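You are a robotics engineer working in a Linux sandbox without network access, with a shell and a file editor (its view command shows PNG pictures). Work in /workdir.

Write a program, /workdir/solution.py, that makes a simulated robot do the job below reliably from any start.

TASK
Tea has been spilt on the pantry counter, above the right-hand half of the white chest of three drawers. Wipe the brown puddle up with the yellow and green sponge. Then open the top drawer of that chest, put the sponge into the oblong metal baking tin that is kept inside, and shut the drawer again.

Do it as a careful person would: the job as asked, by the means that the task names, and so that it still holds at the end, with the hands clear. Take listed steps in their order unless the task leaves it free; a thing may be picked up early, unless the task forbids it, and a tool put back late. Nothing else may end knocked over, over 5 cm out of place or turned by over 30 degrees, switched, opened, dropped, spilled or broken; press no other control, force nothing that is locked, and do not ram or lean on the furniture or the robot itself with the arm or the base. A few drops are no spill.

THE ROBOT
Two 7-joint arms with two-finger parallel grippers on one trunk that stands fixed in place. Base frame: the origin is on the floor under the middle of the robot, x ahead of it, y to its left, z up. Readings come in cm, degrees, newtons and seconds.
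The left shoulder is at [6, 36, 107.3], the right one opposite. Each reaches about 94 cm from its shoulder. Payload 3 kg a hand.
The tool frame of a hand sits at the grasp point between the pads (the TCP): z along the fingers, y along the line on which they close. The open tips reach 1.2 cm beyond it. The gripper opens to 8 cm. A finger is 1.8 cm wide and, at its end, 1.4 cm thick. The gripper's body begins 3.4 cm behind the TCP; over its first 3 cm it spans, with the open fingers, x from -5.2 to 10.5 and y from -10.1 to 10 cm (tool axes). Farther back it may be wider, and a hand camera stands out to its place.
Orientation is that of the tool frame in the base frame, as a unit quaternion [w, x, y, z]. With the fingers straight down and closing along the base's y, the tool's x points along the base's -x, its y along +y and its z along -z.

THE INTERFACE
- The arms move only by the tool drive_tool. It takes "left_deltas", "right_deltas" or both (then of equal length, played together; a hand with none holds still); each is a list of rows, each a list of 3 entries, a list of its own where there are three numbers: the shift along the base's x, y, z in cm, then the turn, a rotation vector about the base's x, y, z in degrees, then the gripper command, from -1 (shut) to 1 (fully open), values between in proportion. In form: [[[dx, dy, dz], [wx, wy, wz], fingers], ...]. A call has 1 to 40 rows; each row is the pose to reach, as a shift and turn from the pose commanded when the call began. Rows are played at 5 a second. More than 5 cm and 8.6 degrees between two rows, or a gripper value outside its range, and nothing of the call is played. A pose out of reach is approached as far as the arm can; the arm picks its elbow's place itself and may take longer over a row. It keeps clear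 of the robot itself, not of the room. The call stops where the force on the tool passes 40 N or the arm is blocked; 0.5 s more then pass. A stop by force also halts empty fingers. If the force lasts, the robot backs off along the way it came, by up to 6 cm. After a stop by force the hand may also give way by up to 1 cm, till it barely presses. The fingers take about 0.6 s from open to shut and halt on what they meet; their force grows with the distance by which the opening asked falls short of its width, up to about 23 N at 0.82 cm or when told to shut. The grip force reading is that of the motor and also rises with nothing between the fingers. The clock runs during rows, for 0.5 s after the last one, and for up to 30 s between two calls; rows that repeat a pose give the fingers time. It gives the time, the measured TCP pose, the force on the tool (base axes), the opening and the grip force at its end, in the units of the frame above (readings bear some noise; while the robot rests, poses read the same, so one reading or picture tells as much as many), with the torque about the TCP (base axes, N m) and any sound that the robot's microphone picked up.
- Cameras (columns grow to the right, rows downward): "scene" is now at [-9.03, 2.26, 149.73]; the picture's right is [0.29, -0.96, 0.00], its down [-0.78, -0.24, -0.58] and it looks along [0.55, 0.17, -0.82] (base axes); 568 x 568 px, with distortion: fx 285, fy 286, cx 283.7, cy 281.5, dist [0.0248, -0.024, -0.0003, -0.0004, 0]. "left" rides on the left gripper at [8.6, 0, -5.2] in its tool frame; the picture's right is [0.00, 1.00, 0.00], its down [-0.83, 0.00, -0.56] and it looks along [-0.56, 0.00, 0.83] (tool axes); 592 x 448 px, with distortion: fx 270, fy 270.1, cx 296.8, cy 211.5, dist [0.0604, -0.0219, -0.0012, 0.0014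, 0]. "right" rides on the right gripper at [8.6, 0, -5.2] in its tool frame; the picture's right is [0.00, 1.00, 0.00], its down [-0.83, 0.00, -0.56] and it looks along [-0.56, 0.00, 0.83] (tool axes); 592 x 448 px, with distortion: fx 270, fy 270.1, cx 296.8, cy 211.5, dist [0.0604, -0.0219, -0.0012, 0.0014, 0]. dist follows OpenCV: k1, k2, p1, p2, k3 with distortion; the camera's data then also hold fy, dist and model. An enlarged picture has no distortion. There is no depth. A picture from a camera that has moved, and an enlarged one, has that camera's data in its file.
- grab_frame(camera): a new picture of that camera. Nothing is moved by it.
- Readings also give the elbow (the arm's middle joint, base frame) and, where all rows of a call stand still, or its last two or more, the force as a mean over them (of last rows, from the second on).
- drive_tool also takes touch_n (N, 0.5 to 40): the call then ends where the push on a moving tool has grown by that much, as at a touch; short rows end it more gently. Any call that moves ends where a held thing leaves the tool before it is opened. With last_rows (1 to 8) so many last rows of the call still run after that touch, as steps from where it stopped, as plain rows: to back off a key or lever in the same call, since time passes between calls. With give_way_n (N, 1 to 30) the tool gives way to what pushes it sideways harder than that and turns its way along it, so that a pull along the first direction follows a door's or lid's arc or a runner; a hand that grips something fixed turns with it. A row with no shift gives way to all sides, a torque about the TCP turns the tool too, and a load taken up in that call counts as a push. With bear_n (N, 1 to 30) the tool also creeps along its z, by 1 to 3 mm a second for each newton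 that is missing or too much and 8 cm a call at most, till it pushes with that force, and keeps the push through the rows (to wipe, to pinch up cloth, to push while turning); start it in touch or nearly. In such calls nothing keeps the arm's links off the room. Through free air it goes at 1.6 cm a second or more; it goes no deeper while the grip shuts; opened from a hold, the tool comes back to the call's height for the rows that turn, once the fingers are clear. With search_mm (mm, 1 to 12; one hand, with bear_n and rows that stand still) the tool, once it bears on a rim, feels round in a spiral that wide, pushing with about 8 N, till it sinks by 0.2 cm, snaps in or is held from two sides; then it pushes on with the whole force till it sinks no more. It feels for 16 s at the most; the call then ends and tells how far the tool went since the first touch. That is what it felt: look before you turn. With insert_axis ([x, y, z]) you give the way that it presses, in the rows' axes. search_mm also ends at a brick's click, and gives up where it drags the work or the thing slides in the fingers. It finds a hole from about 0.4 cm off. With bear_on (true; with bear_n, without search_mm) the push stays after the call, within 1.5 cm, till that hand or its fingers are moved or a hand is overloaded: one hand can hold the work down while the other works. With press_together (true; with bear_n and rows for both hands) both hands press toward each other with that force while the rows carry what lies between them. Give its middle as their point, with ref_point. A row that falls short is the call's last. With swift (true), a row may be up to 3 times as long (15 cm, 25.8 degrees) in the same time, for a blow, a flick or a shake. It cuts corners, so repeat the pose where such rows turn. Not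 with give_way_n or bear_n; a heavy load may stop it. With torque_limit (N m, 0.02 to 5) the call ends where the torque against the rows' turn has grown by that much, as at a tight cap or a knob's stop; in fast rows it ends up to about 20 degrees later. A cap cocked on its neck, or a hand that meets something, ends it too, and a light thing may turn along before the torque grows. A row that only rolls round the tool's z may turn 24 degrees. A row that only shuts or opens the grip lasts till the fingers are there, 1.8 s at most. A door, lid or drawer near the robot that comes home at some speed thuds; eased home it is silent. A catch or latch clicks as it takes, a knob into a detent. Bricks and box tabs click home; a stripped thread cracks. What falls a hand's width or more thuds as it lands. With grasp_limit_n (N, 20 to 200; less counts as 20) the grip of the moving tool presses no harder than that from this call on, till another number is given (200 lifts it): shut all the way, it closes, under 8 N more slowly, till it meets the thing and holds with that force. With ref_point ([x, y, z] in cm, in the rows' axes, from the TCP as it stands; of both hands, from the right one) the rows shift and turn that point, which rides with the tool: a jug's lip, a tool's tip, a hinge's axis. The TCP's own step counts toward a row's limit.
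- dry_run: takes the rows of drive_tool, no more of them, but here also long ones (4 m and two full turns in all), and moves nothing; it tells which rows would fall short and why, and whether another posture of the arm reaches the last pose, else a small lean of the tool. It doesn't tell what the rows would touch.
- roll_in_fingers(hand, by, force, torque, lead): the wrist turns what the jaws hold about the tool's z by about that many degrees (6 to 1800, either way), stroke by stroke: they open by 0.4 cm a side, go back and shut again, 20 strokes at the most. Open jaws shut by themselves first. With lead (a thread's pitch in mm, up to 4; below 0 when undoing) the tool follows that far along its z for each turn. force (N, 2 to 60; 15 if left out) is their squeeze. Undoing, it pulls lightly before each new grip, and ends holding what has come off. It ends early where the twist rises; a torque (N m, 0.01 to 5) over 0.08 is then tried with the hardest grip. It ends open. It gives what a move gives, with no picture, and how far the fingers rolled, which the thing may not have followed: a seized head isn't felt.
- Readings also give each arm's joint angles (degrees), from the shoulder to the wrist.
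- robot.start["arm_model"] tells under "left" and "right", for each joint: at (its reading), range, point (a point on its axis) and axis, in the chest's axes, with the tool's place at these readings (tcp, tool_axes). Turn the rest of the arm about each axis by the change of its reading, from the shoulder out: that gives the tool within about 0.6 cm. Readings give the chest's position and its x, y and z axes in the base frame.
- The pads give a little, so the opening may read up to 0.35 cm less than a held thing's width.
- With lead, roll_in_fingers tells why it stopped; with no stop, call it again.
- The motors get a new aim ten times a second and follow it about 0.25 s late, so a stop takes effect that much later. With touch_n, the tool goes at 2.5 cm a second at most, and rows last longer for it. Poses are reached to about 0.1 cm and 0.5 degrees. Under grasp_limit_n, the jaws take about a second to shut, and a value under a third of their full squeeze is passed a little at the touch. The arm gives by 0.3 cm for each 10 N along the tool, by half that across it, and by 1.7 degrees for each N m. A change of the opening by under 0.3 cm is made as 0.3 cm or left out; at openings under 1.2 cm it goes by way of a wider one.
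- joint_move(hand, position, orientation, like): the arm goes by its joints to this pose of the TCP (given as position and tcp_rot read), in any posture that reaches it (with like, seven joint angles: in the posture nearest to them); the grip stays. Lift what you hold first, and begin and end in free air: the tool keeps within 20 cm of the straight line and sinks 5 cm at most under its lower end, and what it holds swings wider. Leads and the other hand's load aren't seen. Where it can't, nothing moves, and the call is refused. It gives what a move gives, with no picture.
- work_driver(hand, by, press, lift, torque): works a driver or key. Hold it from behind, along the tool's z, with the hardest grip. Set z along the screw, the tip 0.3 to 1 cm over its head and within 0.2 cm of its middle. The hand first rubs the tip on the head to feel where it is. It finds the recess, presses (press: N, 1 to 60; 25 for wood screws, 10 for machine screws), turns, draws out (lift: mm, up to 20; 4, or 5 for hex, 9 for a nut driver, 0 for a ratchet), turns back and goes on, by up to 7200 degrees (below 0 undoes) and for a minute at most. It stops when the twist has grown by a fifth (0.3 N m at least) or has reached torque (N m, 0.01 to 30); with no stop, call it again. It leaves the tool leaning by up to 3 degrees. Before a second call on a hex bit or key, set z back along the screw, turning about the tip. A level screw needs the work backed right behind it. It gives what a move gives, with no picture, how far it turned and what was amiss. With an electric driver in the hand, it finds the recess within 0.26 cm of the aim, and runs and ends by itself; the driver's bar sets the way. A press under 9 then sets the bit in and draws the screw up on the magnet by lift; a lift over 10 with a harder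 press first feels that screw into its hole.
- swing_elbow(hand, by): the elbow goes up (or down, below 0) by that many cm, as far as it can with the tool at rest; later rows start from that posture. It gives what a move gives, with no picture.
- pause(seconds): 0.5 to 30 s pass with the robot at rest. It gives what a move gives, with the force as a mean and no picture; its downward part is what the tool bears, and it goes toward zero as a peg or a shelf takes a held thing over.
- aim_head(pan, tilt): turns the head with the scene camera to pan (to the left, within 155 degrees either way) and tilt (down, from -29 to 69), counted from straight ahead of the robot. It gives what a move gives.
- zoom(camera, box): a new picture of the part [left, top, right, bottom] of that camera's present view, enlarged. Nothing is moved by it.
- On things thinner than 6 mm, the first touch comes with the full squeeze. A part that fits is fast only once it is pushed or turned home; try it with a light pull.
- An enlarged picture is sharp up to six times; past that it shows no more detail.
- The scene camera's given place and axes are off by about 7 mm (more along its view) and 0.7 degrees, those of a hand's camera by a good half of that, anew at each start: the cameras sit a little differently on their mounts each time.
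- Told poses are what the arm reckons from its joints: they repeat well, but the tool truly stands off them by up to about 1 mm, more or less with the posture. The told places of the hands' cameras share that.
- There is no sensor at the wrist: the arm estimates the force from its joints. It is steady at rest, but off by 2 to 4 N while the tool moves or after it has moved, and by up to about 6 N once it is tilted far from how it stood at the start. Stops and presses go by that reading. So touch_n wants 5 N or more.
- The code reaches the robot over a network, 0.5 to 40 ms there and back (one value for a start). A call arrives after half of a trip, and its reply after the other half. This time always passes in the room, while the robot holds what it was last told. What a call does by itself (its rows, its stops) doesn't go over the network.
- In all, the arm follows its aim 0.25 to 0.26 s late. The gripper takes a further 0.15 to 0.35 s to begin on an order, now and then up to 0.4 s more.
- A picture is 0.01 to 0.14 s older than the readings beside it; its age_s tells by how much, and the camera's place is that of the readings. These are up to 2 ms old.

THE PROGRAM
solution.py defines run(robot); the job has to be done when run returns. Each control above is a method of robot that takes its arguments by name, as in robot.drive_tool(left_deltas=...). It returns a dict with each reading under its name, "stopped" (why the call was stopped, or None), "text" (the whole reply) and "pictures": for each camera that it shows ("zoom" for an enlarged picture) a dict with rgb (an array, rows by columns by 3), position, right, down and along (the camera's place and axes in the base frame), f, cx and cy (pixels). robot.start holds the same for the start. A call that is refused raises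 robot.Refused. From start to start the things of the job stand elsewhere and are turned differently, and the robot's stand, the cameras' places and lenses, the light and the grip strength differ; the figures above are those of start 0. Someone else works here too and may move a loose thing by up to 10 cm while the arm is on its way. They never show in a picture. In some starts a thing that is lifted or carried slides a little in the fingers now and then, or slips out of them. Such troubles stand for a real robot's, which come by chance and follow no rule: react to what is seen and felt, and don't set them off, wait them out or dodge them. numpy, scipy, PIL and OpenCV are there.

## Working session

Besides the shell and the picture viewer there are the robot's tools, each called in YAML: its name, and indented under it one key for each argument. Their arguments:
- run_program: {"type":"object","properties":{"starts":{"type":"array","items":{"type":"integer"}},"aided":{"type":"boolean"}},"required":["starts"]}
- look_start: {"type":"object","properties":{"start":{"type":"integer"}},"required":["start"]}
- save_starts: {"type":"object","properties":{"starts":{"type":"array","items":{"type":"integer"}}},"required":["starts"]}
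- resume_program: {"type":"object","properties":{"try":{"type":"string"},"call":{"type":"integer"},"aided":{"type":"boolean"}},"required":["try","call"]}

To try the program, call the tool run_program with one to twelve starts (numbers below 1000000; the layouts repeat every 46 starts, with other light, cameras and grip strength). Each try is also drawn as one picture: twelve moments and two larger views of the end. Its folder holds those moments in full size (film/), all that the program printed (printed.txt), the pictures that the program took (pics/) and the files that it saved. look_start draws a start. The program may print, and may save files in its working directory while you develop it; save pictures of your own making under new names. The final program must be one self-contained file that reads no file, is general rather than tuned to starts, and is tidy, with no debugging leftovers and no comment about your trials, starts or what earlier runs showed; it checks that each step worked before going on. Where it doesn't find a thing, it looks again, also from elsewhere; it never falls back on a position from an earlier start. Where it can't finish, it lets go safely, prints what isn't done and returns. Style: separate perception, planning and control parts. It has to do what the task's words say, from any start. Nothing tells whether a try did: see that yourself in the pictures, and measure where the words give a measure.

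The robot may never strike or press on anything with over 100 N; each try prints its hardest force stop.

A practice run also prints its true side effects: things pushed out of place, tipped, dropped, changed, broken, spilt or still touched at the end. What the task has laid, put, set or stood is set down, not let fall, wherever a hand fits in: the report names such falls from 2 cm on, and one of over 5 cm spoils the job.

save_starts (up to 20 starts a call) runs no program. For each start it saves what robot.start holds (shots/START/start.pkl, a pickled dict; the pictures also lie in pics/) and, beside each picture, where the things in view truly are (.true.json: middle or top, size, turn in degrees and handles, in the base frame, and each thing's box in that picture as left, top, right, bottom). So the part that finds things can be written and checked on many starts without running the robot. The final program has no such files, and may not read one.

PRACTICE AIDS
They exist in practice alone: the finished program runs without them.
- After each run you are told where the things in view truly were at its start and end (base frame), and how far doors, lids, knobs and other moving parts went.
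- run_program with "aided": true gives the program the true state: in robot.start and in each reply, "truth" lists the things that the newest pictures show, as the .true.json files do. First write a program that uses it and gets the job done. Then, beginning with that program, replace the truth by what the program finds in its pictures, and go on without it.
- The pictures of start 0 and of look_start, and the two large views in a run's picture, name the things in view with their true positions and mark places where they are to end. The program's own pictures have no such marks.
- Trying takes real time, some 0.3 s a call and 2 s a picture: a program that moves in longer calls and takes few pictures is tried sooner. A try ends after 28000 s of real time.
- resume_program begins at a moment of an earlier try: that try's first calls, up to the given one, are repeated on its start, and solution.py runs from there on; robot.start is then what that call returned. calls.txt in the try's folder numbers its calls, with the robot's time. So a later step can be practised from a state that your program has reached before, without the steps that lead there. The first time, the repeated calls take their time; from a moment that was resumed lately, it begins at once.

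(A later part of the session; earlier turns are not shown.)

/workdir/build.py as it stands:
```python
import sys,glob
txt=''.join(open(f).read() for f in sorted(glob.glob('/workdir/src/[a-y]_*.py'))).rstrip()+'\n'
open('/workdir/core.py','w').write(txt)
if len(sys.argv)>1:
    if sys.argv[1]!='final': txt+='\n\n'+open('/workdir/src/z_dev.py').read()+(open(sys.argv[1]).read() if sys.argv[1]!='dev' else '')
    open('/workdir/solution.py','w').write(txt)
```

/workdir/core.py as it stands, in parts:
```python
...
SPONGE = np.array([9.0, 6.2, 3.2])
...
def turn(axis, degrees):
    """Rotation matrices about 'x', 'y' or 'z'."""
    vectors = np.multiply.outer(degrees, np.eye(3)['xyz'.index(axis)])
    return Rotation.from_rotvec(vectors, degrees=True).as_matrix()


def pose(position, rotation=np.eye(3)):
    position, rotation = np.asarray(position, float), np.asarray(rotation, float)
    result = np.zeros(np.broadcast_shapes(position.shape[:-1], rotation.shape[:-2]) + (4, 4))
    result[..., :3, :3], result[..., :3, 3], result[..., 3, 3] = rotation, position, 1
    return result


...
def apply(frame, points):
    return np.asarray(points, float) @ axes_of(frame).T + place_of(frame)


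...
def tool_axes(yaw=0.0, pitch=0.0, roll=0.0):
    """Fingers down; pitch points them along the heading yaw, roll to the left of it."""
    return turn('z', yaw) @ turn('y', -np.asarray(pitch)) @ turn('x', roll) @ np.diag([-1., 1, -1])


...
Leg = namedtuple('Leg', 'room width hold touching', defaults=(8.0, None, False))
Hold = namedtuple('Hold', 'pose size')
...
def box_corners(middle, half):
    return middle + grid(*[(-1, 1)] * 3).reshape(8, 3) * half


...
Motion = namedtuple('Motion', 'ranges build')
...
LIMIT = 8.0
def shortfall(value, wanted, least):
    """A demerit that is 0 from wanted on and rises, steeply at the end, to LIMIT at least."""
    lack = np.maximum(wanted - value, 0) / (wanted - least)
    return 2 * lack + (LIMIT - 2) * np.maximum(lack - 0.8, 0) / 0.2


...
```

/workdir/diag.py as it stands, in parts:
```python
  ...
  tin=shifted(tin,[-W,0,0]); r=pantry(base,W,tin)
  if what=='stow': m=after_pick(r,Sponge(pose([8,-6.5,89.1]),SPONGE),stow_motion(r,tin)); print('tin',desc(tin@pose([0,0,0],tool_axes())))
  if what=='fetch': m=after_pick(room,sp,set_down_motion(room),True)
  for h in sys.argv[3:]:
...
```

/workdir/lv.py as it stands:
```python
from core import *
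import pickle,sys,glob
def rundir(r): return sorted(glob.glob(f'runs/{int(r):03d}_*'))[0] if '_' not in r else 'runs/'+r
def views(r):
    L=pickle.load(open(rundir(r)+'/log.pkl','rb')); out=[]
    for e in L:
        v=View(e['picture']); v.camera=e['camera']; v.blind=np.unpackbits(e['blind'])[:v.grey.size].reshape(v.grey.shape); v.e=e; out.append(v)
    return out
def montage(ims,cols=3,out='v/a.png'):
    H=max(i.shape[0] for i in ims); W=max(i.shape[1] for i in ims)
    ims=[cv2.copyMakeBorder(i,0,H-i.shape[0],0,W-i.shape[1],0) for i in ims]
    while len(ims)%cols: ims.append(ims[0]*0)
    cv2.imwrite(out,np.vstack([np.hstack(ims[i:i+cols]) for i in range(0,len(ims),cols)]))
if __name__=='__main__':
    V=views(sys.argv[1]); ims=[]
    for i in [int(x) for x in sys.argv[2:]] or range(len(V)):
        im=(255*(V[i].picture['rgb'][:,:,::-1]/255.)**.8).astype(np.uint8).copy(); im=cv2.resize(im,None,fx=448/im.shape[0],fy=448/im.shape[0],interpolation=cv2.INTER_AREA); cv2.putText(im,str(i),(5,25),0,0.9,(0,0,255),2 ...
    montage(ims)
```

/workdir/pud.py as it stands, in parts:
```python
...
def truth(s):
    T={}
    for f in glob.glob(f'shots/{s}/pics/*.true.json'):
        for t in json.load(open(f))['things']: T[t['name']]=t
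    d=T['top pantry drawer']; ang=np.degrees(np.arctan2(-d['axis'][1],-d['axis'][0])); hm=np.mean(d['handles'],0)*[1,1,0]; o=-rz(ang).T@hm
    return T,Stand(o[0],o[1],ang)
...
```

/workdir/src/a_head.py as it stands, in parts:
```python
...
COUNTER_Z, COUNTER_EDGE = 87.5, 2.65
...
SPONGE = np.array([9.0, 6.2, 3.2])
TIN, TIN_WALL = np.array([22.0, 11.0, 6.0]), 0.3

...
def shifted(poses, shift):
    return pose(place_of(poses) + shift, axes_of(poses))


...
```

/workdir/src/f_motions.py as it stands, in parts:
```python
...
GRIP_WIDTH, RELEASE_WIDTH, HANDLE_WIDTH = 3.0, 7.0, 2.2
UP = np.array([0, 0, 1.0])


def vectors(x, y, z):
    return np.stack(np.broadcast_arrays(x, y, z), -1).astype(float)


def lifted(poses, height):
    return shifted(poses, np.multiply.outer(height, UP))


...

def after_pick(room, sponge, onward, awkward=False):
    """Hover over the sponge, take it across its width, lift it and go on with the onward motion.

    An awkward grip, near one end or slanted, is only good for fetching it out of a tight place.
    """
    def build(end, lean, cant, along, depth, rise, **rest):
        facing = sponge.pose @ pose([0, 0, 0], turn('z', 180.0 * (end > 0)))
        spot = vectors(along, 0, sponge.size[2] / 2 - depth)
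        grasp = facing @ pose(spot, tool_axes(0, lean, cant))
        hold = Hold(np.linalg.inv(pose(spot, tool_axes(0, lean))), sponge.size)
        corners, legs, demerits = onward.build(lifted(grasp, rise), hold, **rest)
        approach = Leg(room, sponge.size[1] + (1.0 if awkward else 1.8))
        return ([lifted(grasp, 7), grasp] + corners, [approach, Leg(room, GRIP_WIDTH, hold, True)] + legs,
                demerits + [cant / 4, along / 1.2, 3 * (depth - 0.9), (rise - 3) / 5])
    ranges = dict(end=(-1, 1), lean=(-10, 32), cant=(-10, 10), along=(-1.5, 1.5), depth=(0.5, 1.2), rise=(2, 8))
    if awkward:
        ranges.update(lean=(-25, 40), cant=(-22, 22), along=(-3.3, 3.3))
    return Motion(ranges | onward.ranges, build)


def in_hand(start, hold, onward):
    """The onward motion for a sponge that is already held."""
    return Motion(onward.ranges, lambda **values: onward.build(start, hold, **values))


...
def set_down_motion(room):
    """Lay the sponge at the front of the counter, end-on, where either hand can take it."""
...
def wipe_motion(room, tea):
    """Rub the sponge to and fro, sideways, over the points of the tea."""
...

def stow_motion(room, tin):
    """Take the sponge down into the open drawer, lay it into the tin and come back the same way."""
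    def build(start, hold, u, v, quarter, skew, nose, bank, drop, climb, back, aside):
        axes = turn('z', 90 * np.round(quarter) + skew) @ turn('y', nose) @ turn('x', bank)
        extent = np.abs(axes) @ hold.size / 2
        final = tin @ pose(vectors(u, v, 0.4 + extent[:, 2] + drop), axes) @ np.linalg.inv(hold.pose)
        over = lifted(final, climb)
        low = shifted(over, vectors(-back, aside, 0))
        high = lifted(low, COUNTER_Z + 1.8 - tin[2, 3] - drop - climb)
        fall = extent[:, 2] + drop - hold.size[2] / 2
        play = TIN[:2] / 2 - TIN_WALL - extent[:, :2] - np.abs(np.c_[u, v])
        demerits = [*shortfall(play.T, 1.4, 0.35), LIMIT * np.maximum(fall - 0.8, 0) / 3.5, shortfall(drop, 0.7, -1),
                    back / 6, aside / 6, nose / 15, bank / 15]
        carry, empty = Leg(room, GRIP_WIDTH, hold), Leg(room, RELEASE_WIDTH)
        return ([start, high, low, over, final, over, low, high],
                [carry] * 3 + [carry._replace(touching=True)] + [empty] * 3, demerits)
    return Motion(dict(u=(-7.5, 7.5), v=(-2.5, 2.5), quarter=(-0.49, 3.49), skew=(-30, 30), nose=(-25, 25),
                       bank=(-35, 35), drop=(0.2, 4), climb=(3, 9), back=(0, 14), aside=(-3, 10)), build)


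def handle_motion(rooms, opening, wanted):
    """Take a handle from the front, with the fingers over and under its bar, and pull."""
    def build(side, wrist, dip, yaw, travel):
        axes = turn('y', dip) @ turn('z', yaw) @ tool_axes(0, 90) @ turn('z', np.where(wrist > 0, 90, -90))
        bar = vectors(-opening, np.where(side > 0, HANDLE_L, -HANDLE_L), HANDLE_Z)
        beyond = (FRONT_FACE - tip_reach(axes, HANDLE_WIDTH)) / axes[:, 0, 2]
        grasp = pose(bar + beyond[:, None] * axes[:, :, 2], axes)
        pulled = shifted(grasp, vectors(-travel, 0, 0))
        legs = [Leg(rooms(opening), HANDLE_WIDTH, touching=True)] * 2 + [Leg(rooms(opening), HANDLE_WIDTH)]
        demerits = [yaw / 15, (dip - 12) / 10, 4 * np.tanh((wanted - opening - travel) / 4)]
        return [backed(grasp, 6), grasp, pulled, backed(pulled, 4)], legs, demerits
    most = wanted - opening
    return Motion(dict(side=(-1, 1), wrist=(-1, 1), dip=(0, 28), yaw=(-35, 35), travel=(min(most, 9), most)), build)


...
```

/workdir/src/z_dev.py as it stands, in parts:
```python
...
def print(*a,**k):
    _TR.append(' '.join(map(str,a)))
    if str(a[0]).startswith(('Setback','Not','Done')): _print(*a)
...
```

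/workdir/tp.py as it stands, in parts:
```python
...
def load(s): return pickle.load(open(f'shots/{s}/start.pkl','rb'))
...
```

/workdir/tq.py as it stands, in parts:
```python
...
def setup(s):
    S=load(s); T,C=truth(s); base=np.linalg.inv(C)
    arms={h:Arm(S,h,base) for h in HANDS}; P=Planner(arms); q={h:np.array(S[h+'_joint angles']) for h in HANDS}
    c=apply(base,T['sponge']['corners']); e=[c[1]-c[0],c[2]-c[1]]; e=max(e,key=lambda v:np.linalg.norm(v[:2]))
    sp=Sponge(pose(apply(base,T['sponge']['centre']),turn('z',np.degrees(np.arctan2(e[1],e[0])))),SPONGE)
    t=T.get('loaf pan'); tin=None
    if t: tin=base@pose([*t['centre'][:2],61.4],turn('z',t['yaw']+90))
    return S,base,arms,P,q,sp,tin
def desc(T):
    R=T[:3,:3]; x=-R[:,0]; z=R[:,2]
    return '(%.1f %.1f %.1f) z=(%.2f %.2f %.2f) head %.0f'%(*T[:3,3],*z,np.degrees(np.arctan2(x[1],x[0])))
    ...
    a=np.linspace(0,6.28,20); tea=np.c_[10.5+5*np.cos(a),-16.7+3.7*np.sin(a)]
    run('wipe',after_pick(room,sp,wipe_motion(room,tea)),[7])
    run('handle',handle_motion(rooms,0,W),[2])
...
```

```bash
cd /workdir; export OMP_NUM_THREADS=1; python3 - <<'E'
import re
p='src/f_motions.py'; s=open(p).read()
old=s[s.index('def after_pick'):s.index('def in_hand')]
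new='''def after_pick(room, sponge, onward, grip):
    """Hover over the sponge, take it across its width, lift it and go on with the onward motion."""
    def build(end, lean, cant, along, depth, rise, **rest):
        facing = sponge.pose @ pose([0, 0, 0], turn('z', 180.0 * (end > 0)))
        spot = vectors(along, 0, sponge.size[2] / 2 - depth)
        grasp = facing @ pose(spot, tool_axes(0, lean, cant))
        hold = Hold(np.linalg.inv(pose(spot, tool_axes(0, lean))), sponge.size)
        corners, legs, demerits = onward.build(lifted(grasp, rise), hold, **rest)
        approach = Leg(room, sponge.size[1] + grip.spare)
        return ([lifted(grasp, 7), grasp] + corners, [approach, Leg(room, GRIP_WIDTH, hold, True)] + legs,
                demerits + [cant / 4, along / grip.along, 3 * (depth - 0.9), (rise - 3) / 5])
    reach = min(grip.along, sponge.size[0] / 2 - 1.2)
    ranges = dict(end=(-1, 1), lean=grip.lean, cant=(-grip.cant, grip.cant), along=(-reach, reach),
                  depth=(0.5, 1.2), rise=(2, 8))
    return Motion(ranges | onward.ranges, build)


'''
s=s.replace(old,new)
s=s.replace('''UP = np.array([0, 0, 1.0])
''','''UP = np.array([0, 0, 1.0])

# How the sponge may be gripped: the hand's lean along it and cant across it, how far from its
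# middle, and by how much the fingers open wider than it is.
Grip = namedtuple('Grip', 'lean cant along spare')
WIPING_GRIP = Grip((-10, 32), 10, 1.3, 1.8)
STOWING_GRIP = Grip((-30, 60), 10, 3.2, 1.8)
FETCHING_GRIP = Grip((-25, 55), 22, 3.3, 0.9)
''')
s=s.replace("nose=(-25, 25)","nose=(-45, 45)").replace("nose / 15, bank / 15","nose / 25, bank / 20")
open(p,'w').write(s)
for f in 'tq.py','diag.py':
    t=open(f).read()
    t=t.replace("wipe_motion(room,tea))","wipe_motion(room,tea),WIPING_GRIP)").replace("stow_motion(r,tin))","stow_motion(r,tin),STOWING_GRIP)").replace("set_down_motion(room),True)","set_down_motion(room),FETCHING_GRIP)")
    open(f,'w').write(t)
E
python3 build.py; (for s in 4 13 19 20; do python3 diag.py stow $s left right; done > /tmp/d1.txt) & (for s in 6 29 24 28; do python3 diag.py stow $s left right; done > /tmp/d2.txt); wait; cat /tmp/d1.txt /tmp/d2.txt | grep -v "leg [0-46]"
```

```text
tin (6.4 -22.6 61.4) z=(0.00 0.00 -1.00) head -12
    {'end': -0.0, 'lean': -8.5, 'cant': -6.1, 'along': -3.2, 'depth': 0.5, 'rise': 3.8, 'u': -4.9, 'v': -0.5, 'quarter': -0.1, 'skew': 12.2, 'nose': -12.0, 'bank': -0.7, 'drop': 4.0, 'climb': 7.3, 'back': 7.5, 'aside': 6.1} INFEASIBLE
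left 178.9 in 10s [-12.  17.  27. 114.   3.  50.  57.] fall 4.9
    leg 5 (-1.8 -22.1 68.7) z=(0.06 -0.01 -1.00) head 0 fing 0.7 hand 1.2 1.2 0.6 5.0 4.9 0.6 load 0.3 arm 0.7(14) slack 33(j7) str 65.1
    {'end': -0.7, 'lean': 41.5, 'cant': 0.1, 'along': -3.2, 'depth': 1.1, 'rise': 3.2, 'u': -5.0, 'v': 0.3, 'quarter': -0.4, 'skew': 8.5, 'nose': 30.3, 'bank': -0.2, 'drop': 0.2, 'climb': 7.3, 'back': 4.1, 'aside': 2.3} feasible
right 31.1 in 9s [ 11.  49.  39.  87. -65.  18.  40.] fall 2.3
    leg 5 (-0.8 -21.1 67.7) z=(0.19 -0.01 -0.98) head -3 fing 1.3 hand 2.1 1.7 1.1 5.2 3.8 1.6 load 0.7 arm 2.2(14) slack 20(j2) str 67.3
tin (6.9 -24.5 61.4) z=(0.00 0.00 -1.00) head 4
    {'end': -0.9, 'lean': 10.7, 'cant': 4.3, 'along': -1.9, 'depth': 0.5, 'rise': 3.8, 'u': -5.6, 'v': 0.1, 'quarter': 0.1, 'skew': -1.1, 'nose': 0.7, 'bank': -21.7, 'drop': 3.8, 'climb': 5.3, 'back': 3.5, 'aside': 2.2} INFEASIBLE
left 129.0 in 9s [-96. -54. 100. 110.  48.  64.  32.] fall 4.9
    leg 5 (-0.5 -24.6 69.3) z=(0.19 -0.35 -0.92) head 7 fing 1.3 hand 0.5 1.1 0.9 5.1 4.6 1.3 load 0.3 arm 1.9(14) slack 17(j2) str 62.4
    {'end': -0.6, 'lean': 20.1, 'cant': 7.7, 'along': 1.3, 'depth': 0.5, 'rise': 3.5, 'u': -4.9, 'v': 1.2, 'quarter': 0.0, 'skew': -0.6, 'nose': -29.5, 'bank': -12.9, 'drop': 2.4, 'climb': 4.8, 'back': 5.1, 'aside': 6.9} INFEASIBLE
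right 139.8 in 10s [-115.  -67.  128.   49.   62.   64.  -23.] fall 4.9
    leg 5 (2.6 -23.4 69.9) z=(0.76 -0.17 -0.63) head 10 fing 1.3 hand 0.5 0.9 1.7 3.0 0.7 1.1 load 0.8 arm 1.4(14) slack 10(j2) str 66.4
tin (0.2 -26.3 61.4) z=(0.00 0.00 -1.00) head 179
    {'end': 0.1, 'lean': -20.4, 'cant': -1.6, 'along': 3.0, 'depth': 0.5, 'rise': 7.2, 'u': 4.2, 'v': -0.2, 'quarter': 2.4, 'skew': 0.6, 'nose': -41.7, 'bank': -32.9, 'drop': 0.2, 'climb': 7.1, 'back': 1.4, 'aside': 5.9} feasible
left 67.7 in 10s [  8.  29.  18.  95. -35.  55. -91.] fall 3.9
    leg 5 (-2.4 -25.4 69.9) z=(0.26 -0.51 -0.82) head -12 fing 1.3 hand 1.1 1.8 1.5 4.9 1.7 3.2 load 1.0 arm 3.7(11) slack 16(j2) str 70.0
    {'end': -1.0, 'lean': 26.2, 'cant': -1.3, 'along': -3.2, 'depth': 0.8, 'rise': 4.7, 'u': 3.9, 'v': -0.1, 'quarter': 1.8, 'skew': 19.2, 'nose': 32.7, 'bank': -33.9, 'drop': 0.2, 'climb': 6.7, 'back': 2.3, 'aside': 6.5} feasible
right 58.7 in 9s [ 54.  46. -24.  78.  30.  36. -25.] fall 3.6
    leg 5 (-6.0 -26.4 69.3) z=(0.13 -0.48 -0.87) head 33 fing 1.4 hand 0.7 1.5 3.4 6.1 2.3 3.2 load 0.7 arm 3.5(11) slack 25(j2) str 65.7
tin (-0.5 -25.6 61.4) z=(0.00 0.00 -1.00) head 13
    {'end': 0.4, 'lean': -12.0, 'cant': 2.4, 'along': 3.1, 'depth': 0.5, 'rise': 4.7, 'u': -4.2, 'v': 0.4, 'quarter': 2.3, 'skew': 4.2, 'nose': -26.8, 'bank': 31.7, 'drop': 1.2, 'climb': 6.3, 'back': 7.7, 'aside': -0.9} feasible
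left 83.8 in 10s [  12.   28.   11.   97.  -20.   50. -102.] fall 4.3
    leg 5 (-7.1 -26.3 69.9) z=(-0.03 -0.55 -0.84) head -156 fing 1.3 hand 0.8 1.8 4.7 2.9 1.5 3.2 load 1.0 arm 4.1(11) slack 15(j2) str 70.1
    {'end': -0.5, 'lean': 45.1, 'cant': -0.5, 'along': -2.8, 'depth': 0.6, 'rise': 5.8, 'u': -6.3, 'v': 0.3, 'quarter': 3.1, 'skew': 8.9, 'nose': 45.0, 'bank': 12.3, 'drop': 0.2, 'climb': 6.6, 'back': 1.6, 'aside': 7.2} feasible
right 63.7 in 9s [ 31.  42.   9.  90.  13.   3. -23.] fall 3.4
    leg 5 (-7.4 -25.6 69.4) z=(0.14 0.04 -0.99) head -77 fing 1.1 hand 0.8 0.6 2.0 7.3 6.0 2.7 load 1.1 arm 7.2(12) slack 31(j2) str 66.4
tin (-0.2 -23.4 61.4) z=(0.00 0.00 -1.00) head 4
    {'end': 0.5, 'lean': -24.8, 'cant': 3.2, 'along': 3.2, 'depth': 0.5, 'rise': 3.4, 'u': -4.5, 'v': 0.8, 'quarter': 0.2, 'skew': -0.1, 'nose': -45.0, 'bank': -15.9, 'drop': 0.2, 'climb': 7.3, 'back': 6.1, 'aside': 0.7} feasible
left 52.2 in 10s [ 13.  26.  11. 101. -38.  46. -88.] fall 3.5
    leg 5 (-3.2 -22.5 69.9) z=(0.34 -0.23 -0.91) head -3 fing 1.6 hand 1.8 2.6 2.7 6.0 3.1 3.2 load 1.0 arm 3.8(11) slack 20(j2) str 69.9
    {'end': -0.7, 'lean': 23.7, 'cant': -0.0, 'along': -3.2, 'depth': 0.9, 'rise': 3.2, 'u': -3.9, 'v': 0.3, 'quarter': -0.4, 'skew': 8.5, 'nose': 29.6, 'bank': -15.6, 'drop': 0.2, 'climb': 7.3, 'back': 8.1, 'aside': 1.8} feasible
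right 37.0 in 9s [32. 44.  6. 76. -1. 36. -9.] fall 2.9
    leg 5 (-6.5 -23.7 68.5) z=(-0.03 -0.26 -0.97) head 19 fing 1.1 hand 0.8 1.3 3.3 7.4 5.6 3.2 load 0.8 arm 3.6(14) slack 29(j2) str 67.7
tin (1.7 -24.7 61.4) z=(0.00 0.00 -1.00) head -6
    {'end': 0.5, 'lean': -16.0, 'cant': 2.4, 'along': 3.2, 'depth': 0.6, 'rise': 3.1, 'u': -5.0, 'v': 1.3, 'quarter': 0.2, 'skew': 0.5, 'nose': -42.2, 'bank': -5.5, 'drop': 0.2, 'climb': 7.4, 'back': 4.7, 'aside': 0.7} feasible
left 42.6 in 10s [ -2.  21.  24. 110. -31.  46. -95.] fall 3.0
    leg 5 (-1.5 -22.9 69.3) z=(0.43 -0.13 -0.89) head -7 fing 1.0 hand 0.8 1.2 1.8 5.0 2.4 3.2 load 0.7 arm 3.7(11) slack 26(j7) str 67.3
    {'end': -0.7, 'lean': 46.2, 'cant': 0.4, 'along': -3.2, 'depth': 0.7, 'rise': 3.2, 'u': -5.0, 'v': 1.3, 'quarter': -0.4, 'skew': -1.7, 'nose': 39.7, 'bank': -4.7, 'drop': 0.2, 'climb': 8.7, 'back': 8.9, 'aside': 0.8} feasible
right 39.7 in 9s [ 35.  40.   8.  94.  11.  -0. -17.] fall 2.9
    leg 5 (-5.0 -22.6 69.1) z=(0.11 -0.07 -0.99) head -4 fing 1.0 hand 0.9 1.1 3.0 7.9 5.3 3.2 load 0.8 arm 4.7(14) slack 33(j2) str 65.7
tin (-0.2 -22.6 61.4) z=(0.00 0.00 -1.00) head -171
    {'end': -0.9, 'lean': 4.4, 'cant': 5.6, 'along': 3.1, 'depth': 0.6, 'rise': 2.7, 'u': 4.4, 'v': -0.4, 'quarter': 1.8, 'skew': -9.8, 'nose': -19.3, 'bank': -15.1, 'drop': 1.4, 'climb': 8.3, 'back': 2.9, 'aside': -1.0} feasible
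left 59.9 in 10s [ 28.  39. -16.  77.   4.  68.  59.] fall 3.5
    leg 5 (-2.0 -22.6 68.8) z=(0.39 -0.27 -0.88) head 0 fing 1.1 hand 2.0 2.9 2.0 4.5 1.0 3.2 load 0.7 arm 3.0(11) slack 17(j2) str 70.0
    {'end': -0.9, 'lean': 41.2, 'cant': 3.3, 'along': -2.9, 'depth': 0.7, 'rise': 5.5, 'u': 1.1, 'v': 0.3, 'quarter': 1.6, 'skew': 10.1, 'nose': 25.7, 'bank': -17.8, 'drop': 0.2, 'climb': 8.3, 'back': 7.7, 'aside': 5.1} feasible
right 41.0 in 10s [ 52.  43. -17.  84.  55.  19. -50.] fall 2.8
    leg 5 (-3.4 -23.6 68.2) z=(0.34 -0.12 -0.93) head 31 fing 1.5 hand 0.7 0.6 2.9 5.4 2.6 3.2 load 1.3 arm 4.3(12) slack 26(j2) str 66.0
tin (-0.0 -20.9 61.4) z=(0.00 0.00 -1.00) head 175
    {'end': -0.3, 'lean': 25.4, 'cant': 1.4, 'along': -3.2, 'depth': 0.5, 'rise': 4.1, 'u': 3.9, 'v': 0.4, 'quarter': 1.9, 'skew': 2.9, 'nose': 23.7, 'bank': -9.8, 'drop': 0.2, 'climb': 9.0, 'back': 6.9, 'aside': 2.8} feasible
left 24.4 in 9s [-104.  -49.  117.   98.   24.   49.   56.] fall 2.3
    leg 5 (-6.4 -20.7 68.0) z=(0.03 -0.15 -0.99) head 2 fing 1.4 hand 3.2 3.7 4.0 7.1 4.6 3.2 load 1.3 arm 4.6(14) slack 15(j2) str 69.8
    {'end': -0.9, 'lean': 31.6, 'cant': 4.6, 'along': -3.2, 'depth': 0.6, 'rise': 5.6, 'u': 3.3, 'v': 0.8, 'quarter': 1.6, 'skew': -2.1, 'nose': 26.9, 'bank': -8.4, 'drop': 0.2, 'climb': 8.0, 'back': 5.8, 'aside': 5.8} feasible
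right 25.6 in 9s [ 26.  42.  13.  83.   5.  25. -17.] fall 2.5
    leg 5 (-5.8 -21.0 68.2) z=(0.07 -0.13 -0.99) head -3 fing 1.6 hand 2.8 3.2 3.7 7.0 4.3 3.2 load 1.0 arm 4.8(14) slack 31(j2) str 66.5
```

```bash
cd /workdir; export OMP_NUM_THREADS=1; python3 - <<'E'
p='src/f_motions.py'; s=open(p).read()
old=s[s.index('def stow_motion'):s.index('def handle_motion')]
new='''def stow_motion(room, tin):
    """Take the sponge down into the open drawer, lay it into the tin and come back the same way.

    Where the hand does not fit in deep enough, it holds one end and sets the other end down.
    """
    def build(start, hold, u, v, quarter, skew, droop, bank, drop, climb, back, aside):
        nose = -droop * np.linalg.inv(hold.pose)[..., 0, 3]
        axes = turn('z', 90 * np.round(quarter) + skew) @ turn('y', nose) @ turn('x', bank)
        extent = np.abs(axes) @ hold.size / 2
        final = tin @ pose(vectors(u, v, TIN_FLOOR + extent[:, 2] + drop), axes) @ np.linalg.inv(hold.pose)
        over = lifted(final, climb)
        low = shifted(over, vectors(-back, aside, 0))
        high = lifted(low, COUNTER_Z + 1.8 - tin[2, 3] - drop - climb)
        fall = extent[:, 2] + drop - hold.size[2] / 2
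        play = TIN[:2] / 2 - TIN_WALL - extent[:, :2] - np.abs(np.c_[u, v])
        demerits = [*shortfall(play.T, 1.4, 0.35), LIMIT * np.maximum(fall - 0.8, 0) / 3.5, drop,
                    back / 6, aside / 6, bank / 20]
        carry, empty = Leg(room, GRIP_WIDTH, hold), Leg(room, RELEASE_WIDTH)
        return ([start, high, low, over, final, over, low, high],
                [carry] * 3 + [carry._replace(touching=True)] + [empty] * 3, demerits)
    return Motion(dict(u=(-8, 8), v=(-2, 2), quarter=(-0.49, 3.49), skew=(-25, 25), droop=(0, 19),
                       bank=(-35, 35), drop=(0, 2), climb=(5, 10), back=(0, 12), aside=(-2, 9)), build)


'''
s=s.replace(old,new)
open(p,'w').write(s)
p='src/a_head.py'; s=open(p).read()
s=s.replace("TIN, TIN_WALL = np.array([22.0, 11.0, 6.0]), 0.3","TIN, TIN_WALL, TIN_FLOOR = np.array([22.0, 11.0, 6.0]), 0.3, 0.4")
open(p,'w').write(s)
E
python3 build.py; (for s in 4 13 19 20; do python3 diag.py stow $s left right; done > /tmp/d1.txt) & (for s in 6 29 3 0; do python3 diag.py stow $s left right; done > /tmp/d2.txt); wait; cat /tmp/d1.txt /tmp/d2.txt | grep -v "leg [0-46]"
```

```text
tin (6.4 -22.6 61.4) z=(0.00 0.00 -1.00) head -12
    {'end': -0.0, 'lean': 23.1, 'cant': -7.9, 'along': -2.3, 'depth': 0.5, 'rise': 6.0, 'u': -5.1, 'v': 0.7, 'quarter': 0.0, 'skew': 7.6, 'droop': 5.0, 'bank': 8.2, 'drop': 2.0, 'climb': 7.2, 'back': 4.1, 'aside': 7.6} feasible
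left 79.9 in 10s [ 56.  14. -40. 126. -17.  26.  76.] fall 3.3
    leg 5 (-0.5 -20.8 68.2) z=(0.21 0.12 -0.97) head -8 fing 1.4 hand 1.6 0.7 0.5 4.9 3.9 1.5 load 0.5 arm 2.2(14) slack 31(j2) str 66.0
    {'end': -0.7, 'lean': 48.5, 'cant': 0.2, 'along': -2.6, 'depth': 1.1, 'rise': 3.2, 'u': -4.9, 'v': 0.3, 'quarter': -0.4, 'skew': 11.3, 'droop': 13.5, 'bank': -0.5, 'drop': 0.0, 'climb': 7.8, 'back': 5.4, 'aside': 2.5} feasible
right 40.9 in 11s [42. 42.  3. 94.  2. -4. -4.] fall 2.3
    leg 5 (-0.1 -21.2 67.6) z=(0.24 -0.01 -0.97) head -0 fing 1.1 hand 2.1 1.8 0.6 4.9 3.2 1.5 load 0.9 arm 2.4(14) slack 27(j2) str 67.5
tin (6.9 -24.5 61.4) z=(0.00 0.00 -1.00) head 4
    {'end': -0.9, 'lean': 35.6, 'cant': 3.5, 'along': -3.2, 'depth': 0.5, 'rise': 5.0, 'u': -5.4, 'v': 1.1, 'quarter': -0.1, 'skew': -4.0, 'droop': 6.7, 'bank': -12.5, 'drop': 2.0, 'climb': 6.7, 'back': 3.9, 'aside': 8.8} feasible
left 216.2 in 11s [-98. -27. 117. 122. -18.  35.  83.] fall 4.1
    leg 5 (-1.1 -23.5 69.7) z=(0.25 -0.18 -0.95) head 7 fing 1.1 hand 0.4 0.9 0.3 5.7 4.2 2.8 load 1.2 arm 1.5(11) slack 6(j3) str 63.1
    {'end': -0.1, 'lean': 59.2, 'cant': 0.2, 'along': -3.2, 'depth': 0.6, 'rise': 5.9, 'u': -5.4, 'v': -0.3, 'quarter': -0.4, 'skew': -18.5, 'droop': 12.7, 'bank': -27.3, 'drop': 0.0, 'climb': 5.3, 'back': 3.7, 'aside': 1.4} feasible
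right 78.3 in 11s [ 81.  53. -44.  84. 123.  15. -92.] fall 3.5
    leg 5 (-0.1 -24.3 69.6) z=(0.29 -0.32 -0.90) head 10 fing 1.4 hand 0.5 1.2 0.8 5.4 4.5 2.3 load 0.5 arm 2.0(12) slack 13(j2) str 66.2
tin (0.2 -26.3 61.4) z=(0.00 0.00 -1.00) head 179
    {'end': 0.9, 'lean': -19.1, 'cant': -0.3, 'along': 3.2, 'depth': 0.5, 'rise': 3.6, 'u': 4.2, 'v': -0.4, 'quarter': 1.5, 'skew': -2.6, 'droop': 13.7, 'bank': -31.2, 'drop': 0.0, 'climb': 6.8, 'back': 2.2, 'aside': 1.4} feasible
left 56.7 in 10s [  9.  29.  16.  97. -32.  53. -93.] fall 3.7
    leg 5 (-2.2 -25.4 69.9) z=(0.29 -0.51 -0.81) head -14 fing 1.3 hand 1.1 1.7 1.6 4.6 1.4 3.2 load 0.8 arm 3.6(11) slack 15(j2) str 70.0
    {'end': -0.1, 'lean': 35.4, 'cant': 0.4, 'along': -3.2, 'depth': 0.7, 'rise': 3.4, 'u': 3.8, 'v': -0.5, 'quarter': 1.9, 'skew': 6.6, 'droop': 12.1, 'bank': -33.2, 'drop': 0.0, 'climb': 7.9, 'back': 0.4, 'aside': 2.8} feasible
right 52.8 in 10s [  3.  51.  42.  84. -48.  25.  17.] fall 3.6
    leg 5 (-5.6 -25.4 69.6) z=(0.07 -0.44 -0.89) head 24 fing 1.3 hand 0.8 1.8 3.2 7.6 4.3 3.2 load 0.9 arm 3.8(11) slack 27(j2) str 66.5
tin (-0.5 -25.6 61.4) z=(0.00 0.00 -1.00) head 13
    {'end': 0.7, 'lean': -26.1, 'cant': -0.0, 'along': 3.2, 'depth': 0.7, 'rise': 4.1, 'u': -4.0, 'v': 0.3, 'quarter': 0.3, 'skew': -25.0, 'droop': 19.0, 'bank': -31.3, 'drop': 0.0, 'climb': 6.0, 'back': 2.0, 'aside': -0.1} feasible
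left 56.3 in 10s [  9.  28.  18.  98. -43.  53. -85.] fall 3.8
    leg 5 (-3.5 -25.9 70.4) z=(0.35 -0.55 -0.76) head -29 fing 2.3 hand 1.3 1.7 3.4 4.7 1.7 3.2 load 0.9 arm 3.8(10) slack 15(j2) str 69.9
    {'end': -0.5, 'lean': 53.3, 'cant': -4.0, 'along': -2.7, 'depth': 0.6, 'rise': 7.2, 'u': -6.2, 'v': 0.3, 'quarter': 3.1, 'skew': 16.6, 'droop': 18.5, 'bank': 13.3, 'drop': 0.4, 'climb': 6.4, 'back': 1.0, 'aside': 5.4} feasible
right 69.2 in 11s [ 31.  44.   8.  93.   2. -10. -12.] fall 3.7
    leg 5 (-7.3 -26.1 69.8) z=(0.15 0.01 -0.99) head -71 fing 1.0 hand 0.9 0.5 1.7 7.1 6.1 2.5 load 1.1 arm 7.2(12) slack 31(j2) str 66.3
tin (-0.2 -23.4 61.4) z=(0.00 0.00 -1.00) head 4
    {'end': -0.9, 'lean': 27.6, 'cant': 2.8, 'along': -3.2, 'depth': 0.6, 'rise': 3.8, 'u': -4.1, 'v': -0.1, 'quarter': 0.1, 'skew': -1.2, 'droop': 10.3, 'bank': -23.1, 'drop': 0.0, 'climb': 8.0, 'back': 0.5, 'aside': 2.5} feasible
left 38.0 in 9s [ 32.  28.  -8.  97. -30.  51.  89.] fall 3.1
    leg 5 (-6.5 -23.6 69.0) z=(-0.04 -0.35 -0.94) head 13 fing 1.2 hand 1.5 2.4 3.3 7.7 5.8 3.2 load 1.3 arm 3.4(14) slack 20(j2) str 69.9
    {'end': -0.7, 'lean': 19.9, 'cant': 0.1, 'along': -3.2, 'depth': 0.8, 'rise': 3.2, 'u': -3.9, 'v': 0.0, 'quarter': -0.4, 'skew': 18.0, 'droop': 8.6, 'bank': -16.9, 'drop': 0.0, 'climb': 7.5, 'back': 4.8, 'aside': 0.9} feasible
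right 30.8 in 10s [32. 45.  7. 72. -2. 43. -8.] fall 2.6
    leg 5 (-6.5 -24.4 68.2) z=(-0.00 -0.30 -0.96) head 28 fing 1.4 hand 0.7 1.2 3.2 7.1 4.0 3.2 load 0.6 arm 4.1(14) slack 29(j2) str 67.4
tin (1.7 -24.7 61.4) z=(0.00 0.00 -1.00) head -6
    {'end': -0.3, 'lean': 54.8, 'cant': -0.4, 'along': -3.1, 'depth': 0.5, 'rise': 3.0, 'u': -5.1, 'v': 1.2, 'quarter': -0.2, 'skew': -4.2, 'droop': 14.4, 'bank': -5.1, 'drop': 0.0, 'climb': 7.3, 'back': 2.9, 'aside': 2.9} feasible
left 35.6 in 10s [-85. -66. 103. 118.  20.  27.  68.] fall 2.9
    leg 5 (-4.7 -22.6 69.2) z=(0.17 -0.08 -0.98) head -6 fing 1.0 hand 0.9 1.0 3.3 7.7 5.0 3.2 load 0.9 arm 3.7(11) slack 20(j2) str 67.6
    {'end': -0.7, 'lean': 30.5, 'cant': 0.1, 'along': -3.2, 'depth': 0.7, 'rise': 3.1, 'u': -3.6, 'v': -0.1, 'quarter': -0.4, 'skew': 13.6, 'droop': 8.8, 'bank': -24.6, 'drop': 0.0, 'climb': 8.8, 'back': 5.8, 'aside': 0.6} feasible
right 36.0 in 9s [ 46.  41.  -7.  85.  15.  25. -15.] fall 2.9
    leg 5 (-4.4 -24.4 68.6) z=(0.12 -0.34 -0.93) head 20 fing 1.5 hand 0.8 1.6 2.3 7.2 5.0 3.2 load 1.0 arm 3.8(11) slack 30(j2) str 65.7
tin (2.6 -22.0 61.4) z=(0.00 0.00 -1.00) head -90
    {'end': -0.3, 'lean': 20.0, 'cant': -0.3, 'along': -1.6, 'depth': 0.7, 'rise': 3.9, 'u': -1.6, 'v': -0.1, 'quarter': 0.7, 'skew': 1.2, 'droop': 0.0, 'bank': 4.8, 'drop': 1.1, 'climb': 6.1, 'back': 4.6, 'aside': 2.6} feasible
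left 23.7 in 11s [ -4.  15.  22. 118. -35.  43.  87.] fall 1.4
    leg 5 (0.9 -20.4 65.6) z=(0.34 0.09 -0.94) head -1 fing 1.7 hand 0.7 1.7 1.2 3.7 4.0 2.1 load 0.6 arm 1.5(12) slack 15(j7) str 65.8
    {'end': -0.0, 'lean': 29.0, 'cant': 4.5, 'along': -0.1, 'depth': 0.9, 'rise': 3.1, 'u': -2.0, 'v': -0.1, 'quarter': 1.2, 'skew': 0.0, 'droop': 6.6, 'bank': 5.2, 'drop': 1.1, 'climb': 5.5, 'back': 4.7, 'aside': 6.0} feasible
right 26.8 in 11s [-105.  -60.  128.   69.   66.   47.  -32.] fall 1.4
    leg 5 (2.4 -20.0 65.5) z=(0.47 0.08 -0.88) head -3 fing 2.3 hand 1.2 2.0 1.0 2.5 2.6 2.5 load 0.6 arm 1.2(12) slack 12(j2) str 68.1
tin (-4.1 -22.0 61.4) z=(0.00 0.00 -1.00) head -90
    {'end': 0.8, 'lean': -29.9, 'cant': 0.5, 'along': 3.2, 'depth': 1.0, 'rise': 2.9, 'u': -6.6, 'v': -0.0, 'quarter': 1.5, 'skew': -2.0, 'droop': 14.2, 'bank': -3.6, 'drop': 0.2, 'climb': 7.1, 'back': 4.2, 'aside': 5.1} feasible
left 39.7 in 10s [ 41.  33. -13.  91. -28.  51. -88.] fall 3.0
    leg 5 (-2.3 -15.4 69.1) z=(0.27 -0.06 -0.96) head -4 fing 1.0 hand 2.9 3.3 1.7 6.4 3.7 3.2 load 0.5 arm 5.1(14) slack 19(j2) str 69.9
    {'end': -0.8, 'lean': 22.3, 'cant': 2.9, 'along': -0.1, 'depth': 0.7, 'rise': 3.6, 'u': -2.1, 'v': 0.0, 'quarter': 0.9, 'skew': -0.4, 'droop': 3.3, 'bank': 6.7, 'drop': 0.7, 'climb': 6.6, 'back': 2.1, 'aside': 5.2} feasible
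right 6.8 in 10s [ 48.  45. -22.  76.  33.  43. -32.] fall 1.1
    leg 5 (-4.1 -19.9 65.4) z=(0.38 0.11 -0.92) head -3 fing 2.2 hand 1.6 1.8 3.8 2.8 2.4 3.2 load 0.7 arm 5.2(12) slack 30(j2) str 63.7
```

```bash
cd /workdir; export OMP_NUM_THREADS=1; python3 - <<'E'
from tq import *
S=load(7); T,C=truth(7); base=np.linalg.inv(C)
for k,t in T.items():
    print(k,{a:(np.round(apply(base,b),1).tolist() if a in('centre','top','corners') else b) for a,b in t.items() if a not in('name','box')})
for s in range(34):
    try:
        S,base,arms,P,q,sp,tin=setup(s); print(s,desc(sp.pose@pose([0,0,0],tool_axes())), 'max l %.1f'%apply(sp.pose,box_corners(np.zeros(3),SPONGE/2))[:,1].max())
    except Exception as e: print(s,e)
E
python3 lv.py 017_start7; ls runs/017_start7; cat runs/017_start7/trace.txt | head -40
```

```text
sponge {'centre': [12.0, -1.2, 89.1], 'corners': [[16.3, -4.5, 90.4], [16.7, 1.4, 87.8], [7.7, 2.1, 87.8], [7.4, -4.0, 89.2]], 'top_z': 90.7}
top pantry drawer {'centre': [16.0, 0.0, 67.0], 'handles': [[41.8, 35.4, 70.2], [70.6, 6.6, 70.2]], 'moves': 'slides', 'axis': [-0.71, -0.71, 0.0], 'now': 0.0, 'shut_open': [0.0, 29.6]}
loaf pan {'centre': [25.0, -22.0, 64.4], 'size': [11.0, 22.0, 6.0], 'yaw': -135.0, 'tilt': 0, 'foot_top_z': [61.4, 67.4]}
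black tea box {'centre': [15.8, 23.4, 90.3], 'size': [8.5, 7.0, 4.0], 'yaw': -130.0, 'tilt': 0, 'foot_top_z': [88.3, 92.3]}
chai tea box {'centre': [15.8, 32.9, 90.3], 'size': [8.5, 7.0, 4.0], 'yaw': -136.0, 'tilt': 0, 'foot_top_z': [88.3, 92.3]}
wooden tray {'centre': [21.1, 21.4, 90.4], 'size': [24.0, 35.0, 5.8], 'yaw': -135.0, 'tilt': 0, 'foot_top_z': [87.5, 93.3]}
lemon tea box {'centre': [26.7, 23.4, 90.3], 'size': [8.5, 7.0, 4.0], 'yaw': -133.0, 'tilt': 0, 'foot_top_z': [88.3, 92.3]}
mint tea box {'centre': [26.7, 32.9, 90.3], 'size': [8.5, 7.0, 4.0], 'yaw': -139.0, 'tilt': 0, 'foot_top_z': [88.3, 92.3]}
kettle switch {'centre': [23.1, -4.5, 91.3], 'handles': [[75.2, 34.4, 91.7]], 'moves': 'turns', 'axis': [-0.26, -0.97, 0.0], 'pivot': [79.5, 33.2, 91.3], 'now': 0.0, 'shut_open': [0.0, 14.0]}
kettle plug {'centre': [44.5, 3.9, 103.0], 'size': [2.8, 3.4, 4.5], 'yaw': -45.0, 'tilt': 90, 'foot_top_z': [101.3, 104.7]}
kettle lid {'centre': [28.4, -14.2, 109.0], 'handles': [[87.4, 32.2, 111.3]], 'moves': 'turns', 'axis': [0.71, -0.71, 0.0], 'pivot': [82.1, 27.0, 109.0], 'now': -0.0, 'shut_open': [0.0, 82.0]}
0 (7.1 -3.4 89.1) z=(0.00 0.00 -1.00) head 161 max l 1.0
1 (8.0 -6.4 89.1) z=(0.00 0.00 -1.00) head 109 max l -1.1
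2 (7.7 -4.9 89.1) z=(0.00 0.00 -1.00) head 177 max l -1.7
3 (8.7 -4.1 89.1) z=(0.00 0.00 -1.00) head 108 max l 1.1
4 (6.9 -6.0 89.1) z=(0.00 0.00 -1.00) head 103 max l -0.9
5 (7.5 -1.8 89.1) z=(0.00 0.00 -1.00) head 0 max l 1.3
6 (8.1 -5.4 89.1) z=(0.00 0.00 -1.00) head 90 max l -0.9
7 (12.0 -1.2 89.1) z=(0.00 0.00 -1.00) head 176 max l 2.2
8 (7.9 -3.4 89.1) z=(0.00 0.00 -1.00) head 53 max l 2.1
9 (7.7 -6.0 89.1) z=(0.00 0.00 -1.00) head 11 max l -2.1
10 (7.3 -1.6 89.1) z=(0.00 0.00 -1.00) head 11 max l 2.3
11 (7.5 -6.2 89.1) z=(0.00 0.00 -1.00) head 53 max l -0.7
12 (7.4 -5.6 89.1) z=(0.00 0.00 -1.00) head 85 max l -0.8
13 (10.5 -4.1 89.1) z=(0.00 0.00 -1.00) head -0 max l -1.0
14 (8.1 -4.0 89.1) z=(0.00 0.00 -1.00) head 61 max l 1.4
15 (6.9 -5.0 89.1) z=(0.00 0.00 -1.00) head 46 max l 0.4
16 (7.6 -3.4 89.1) z=(0.00 0.00 -1.00) head 14 max l 0.7
17 (8.9 -4.9 89.1) z=(0.00 0.00 -1.00) head 80 max l 0.0
18 (6.8 -6.3 89.1) z=(0.00 0.00 -1.00) head 138 max l -0.9
19 (6.1 -4.3 89.1) z=(0.00 0.00 -1.00) head 106 max l 0.9
20 (10.4 -4.1 89.1) z=(0.00 0.00 -1.00) head 0 max l -1.0
21 (8.3 -1.8 89.1) z=(0.00 0.00 -1.00) head 1 max l 1.5
22 (6.0 -4.4 89.1) z=(0.00 0.00 -1.00) head 84 max l 0.4
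23 (7.0 -3.5 89.1) z=(0.00 0.00 -1.00) head 62 max l 1.9
24 (10.4 -4.1 89.1) z=(0.00 0.00 -1.00) head -0 max l -1.0
25 (7.5 -6.9 89.1) z=(0.00 0.00 -1.00) head 94 max l -2.2
26 (7.4 -3.6 89.1) z=(0.00 0.00 -1.00) head 114 max l 1.7
27 (7.6 -4.3 89.1) z=(0.00 0.00 -1.00) head 90 max l 0.2
28 (8.4 -6.8 89.1) z=(0.00 0.00 -1.00) head 101 max l -1.8
29 (7.6 -5.2 89.1) z=(0.00 0.00 -1.00) head 150 max l -0.2
30 (8.8 -5.6 89.1) z=(0.00 0.00 -1.00) head 94 max l -0.9
31 (6.9 -4.2 89.1) z=(0.00 0.00 -1.00) head 163 max l 0.1
32 (8.5 -6.1 89.1) z=(0.00 0.00 -1.00) head 103 max l -1.0
33 (6.5 -7.2 89.1) z=(0.00 0.00 -1.00) head 176 max l -3.8
calls.txt
film
film.png
log.pkl
pics
printed.txt
solution.py
trace.txt
  view 0 #0 None find_chest_by_head
base (-53.85 24.80 0.00 yaw -46.0)
plan left locate_chest 0.0 in 0s (1.6 32.2 118.1|0.00 0.00 -1.00|-46) (1.6 32.2 118.1|0.00 0.00 -1.00|-46)
  #1 follow left [[-9, -51, -6, 145, -5, 85, -13]]
  #2 7s l (1.5 32.2 118.1|0.00 0.00 -1.00|-46) w8.0/0.0 F[-1, 0, 0] q[-9, -51, -6, 145, -5, 86, -13]  
plan right locate_chest 0.2 in 0s (-62.7 -30.4 118.2|0.00 0.00 -1.00|-46) (-62.7 -30.4 118.2|0.00 0.00 -1.00|-46)
  #4 follow right [[14, -55, -21, 144, -17, 89, 2]]
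  #5 12s r (-62.8 -30.4 118.2|-0.00 0.00 -1.00|-46) w8.0/0.1 F[1, -1, 1] q[12, -54, -19, 144, -16, 88, 0]  
  view 1 #7 None find_chest_by_head
base (-53.85 26.00 0.00 yaw -45.5)
plan right views 0.5 in 0s (-5.6 -14.0 104.8|0.22 -0.00 -0.98|-0) (-5.6 -14.0 104.8|0.22 -0.00 -0.98|-0)
  #9 follow right [[32, 22, 5, 95, 0, 50, -8]]
  #10 22s r (-5.6 -14.0 104.7|0.21 -0.01 -0.98|-0) w8.0/0.1 F[-1, -1, 2] q[32, 22, 5, 95, 0, 50, -8]  
  view 2 #11 right views
base (-55.21 24.93 0.00 yaw -44.7)
  view 3 #12 right views
  tea 53.7 cm2 (array([  5.4, -20.9]), array([ 15.1, -13.9]))
  view 4 #13 right views
  sponge ('(12.08 -0.53 89.10 yaw 177.4)', array([9. , 6.2, 3.2]))
plan right take_sponge None
plan left take_sponge None
  view 5 #14 right views
  sponge ('(12.02 -0.61 89.10 yaw 176.7)', array([9. , 6.2, 3.2]))
plan right take_sponge None
plan left take_sponge None
Setback: neither arm has room for the next move.
  view 6 #15 right views
  sponge ('(12.00 -0.59 89.10 yaw 177.5)', array([9. , 6.2, 3.2]))
plan right take_sponge None
plan left take_sponge None
  view 7 #16 right views
  sponge ('(12.00 -0.57 89.10 yaw 176.7)', array([9. , 6.2, 3.2]))
plan right take_sponge None
plan left take_sponge None
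Setback: neither arm has room for the next move.
  view 8 #17 right views
  sponge ('(11.97 -0.59 89.10 yaw 175.2)', array([9. , 6.2, 3.2]))
plan right take_sponge None
plan left take_sponge None
  view 9 #18 right views
```

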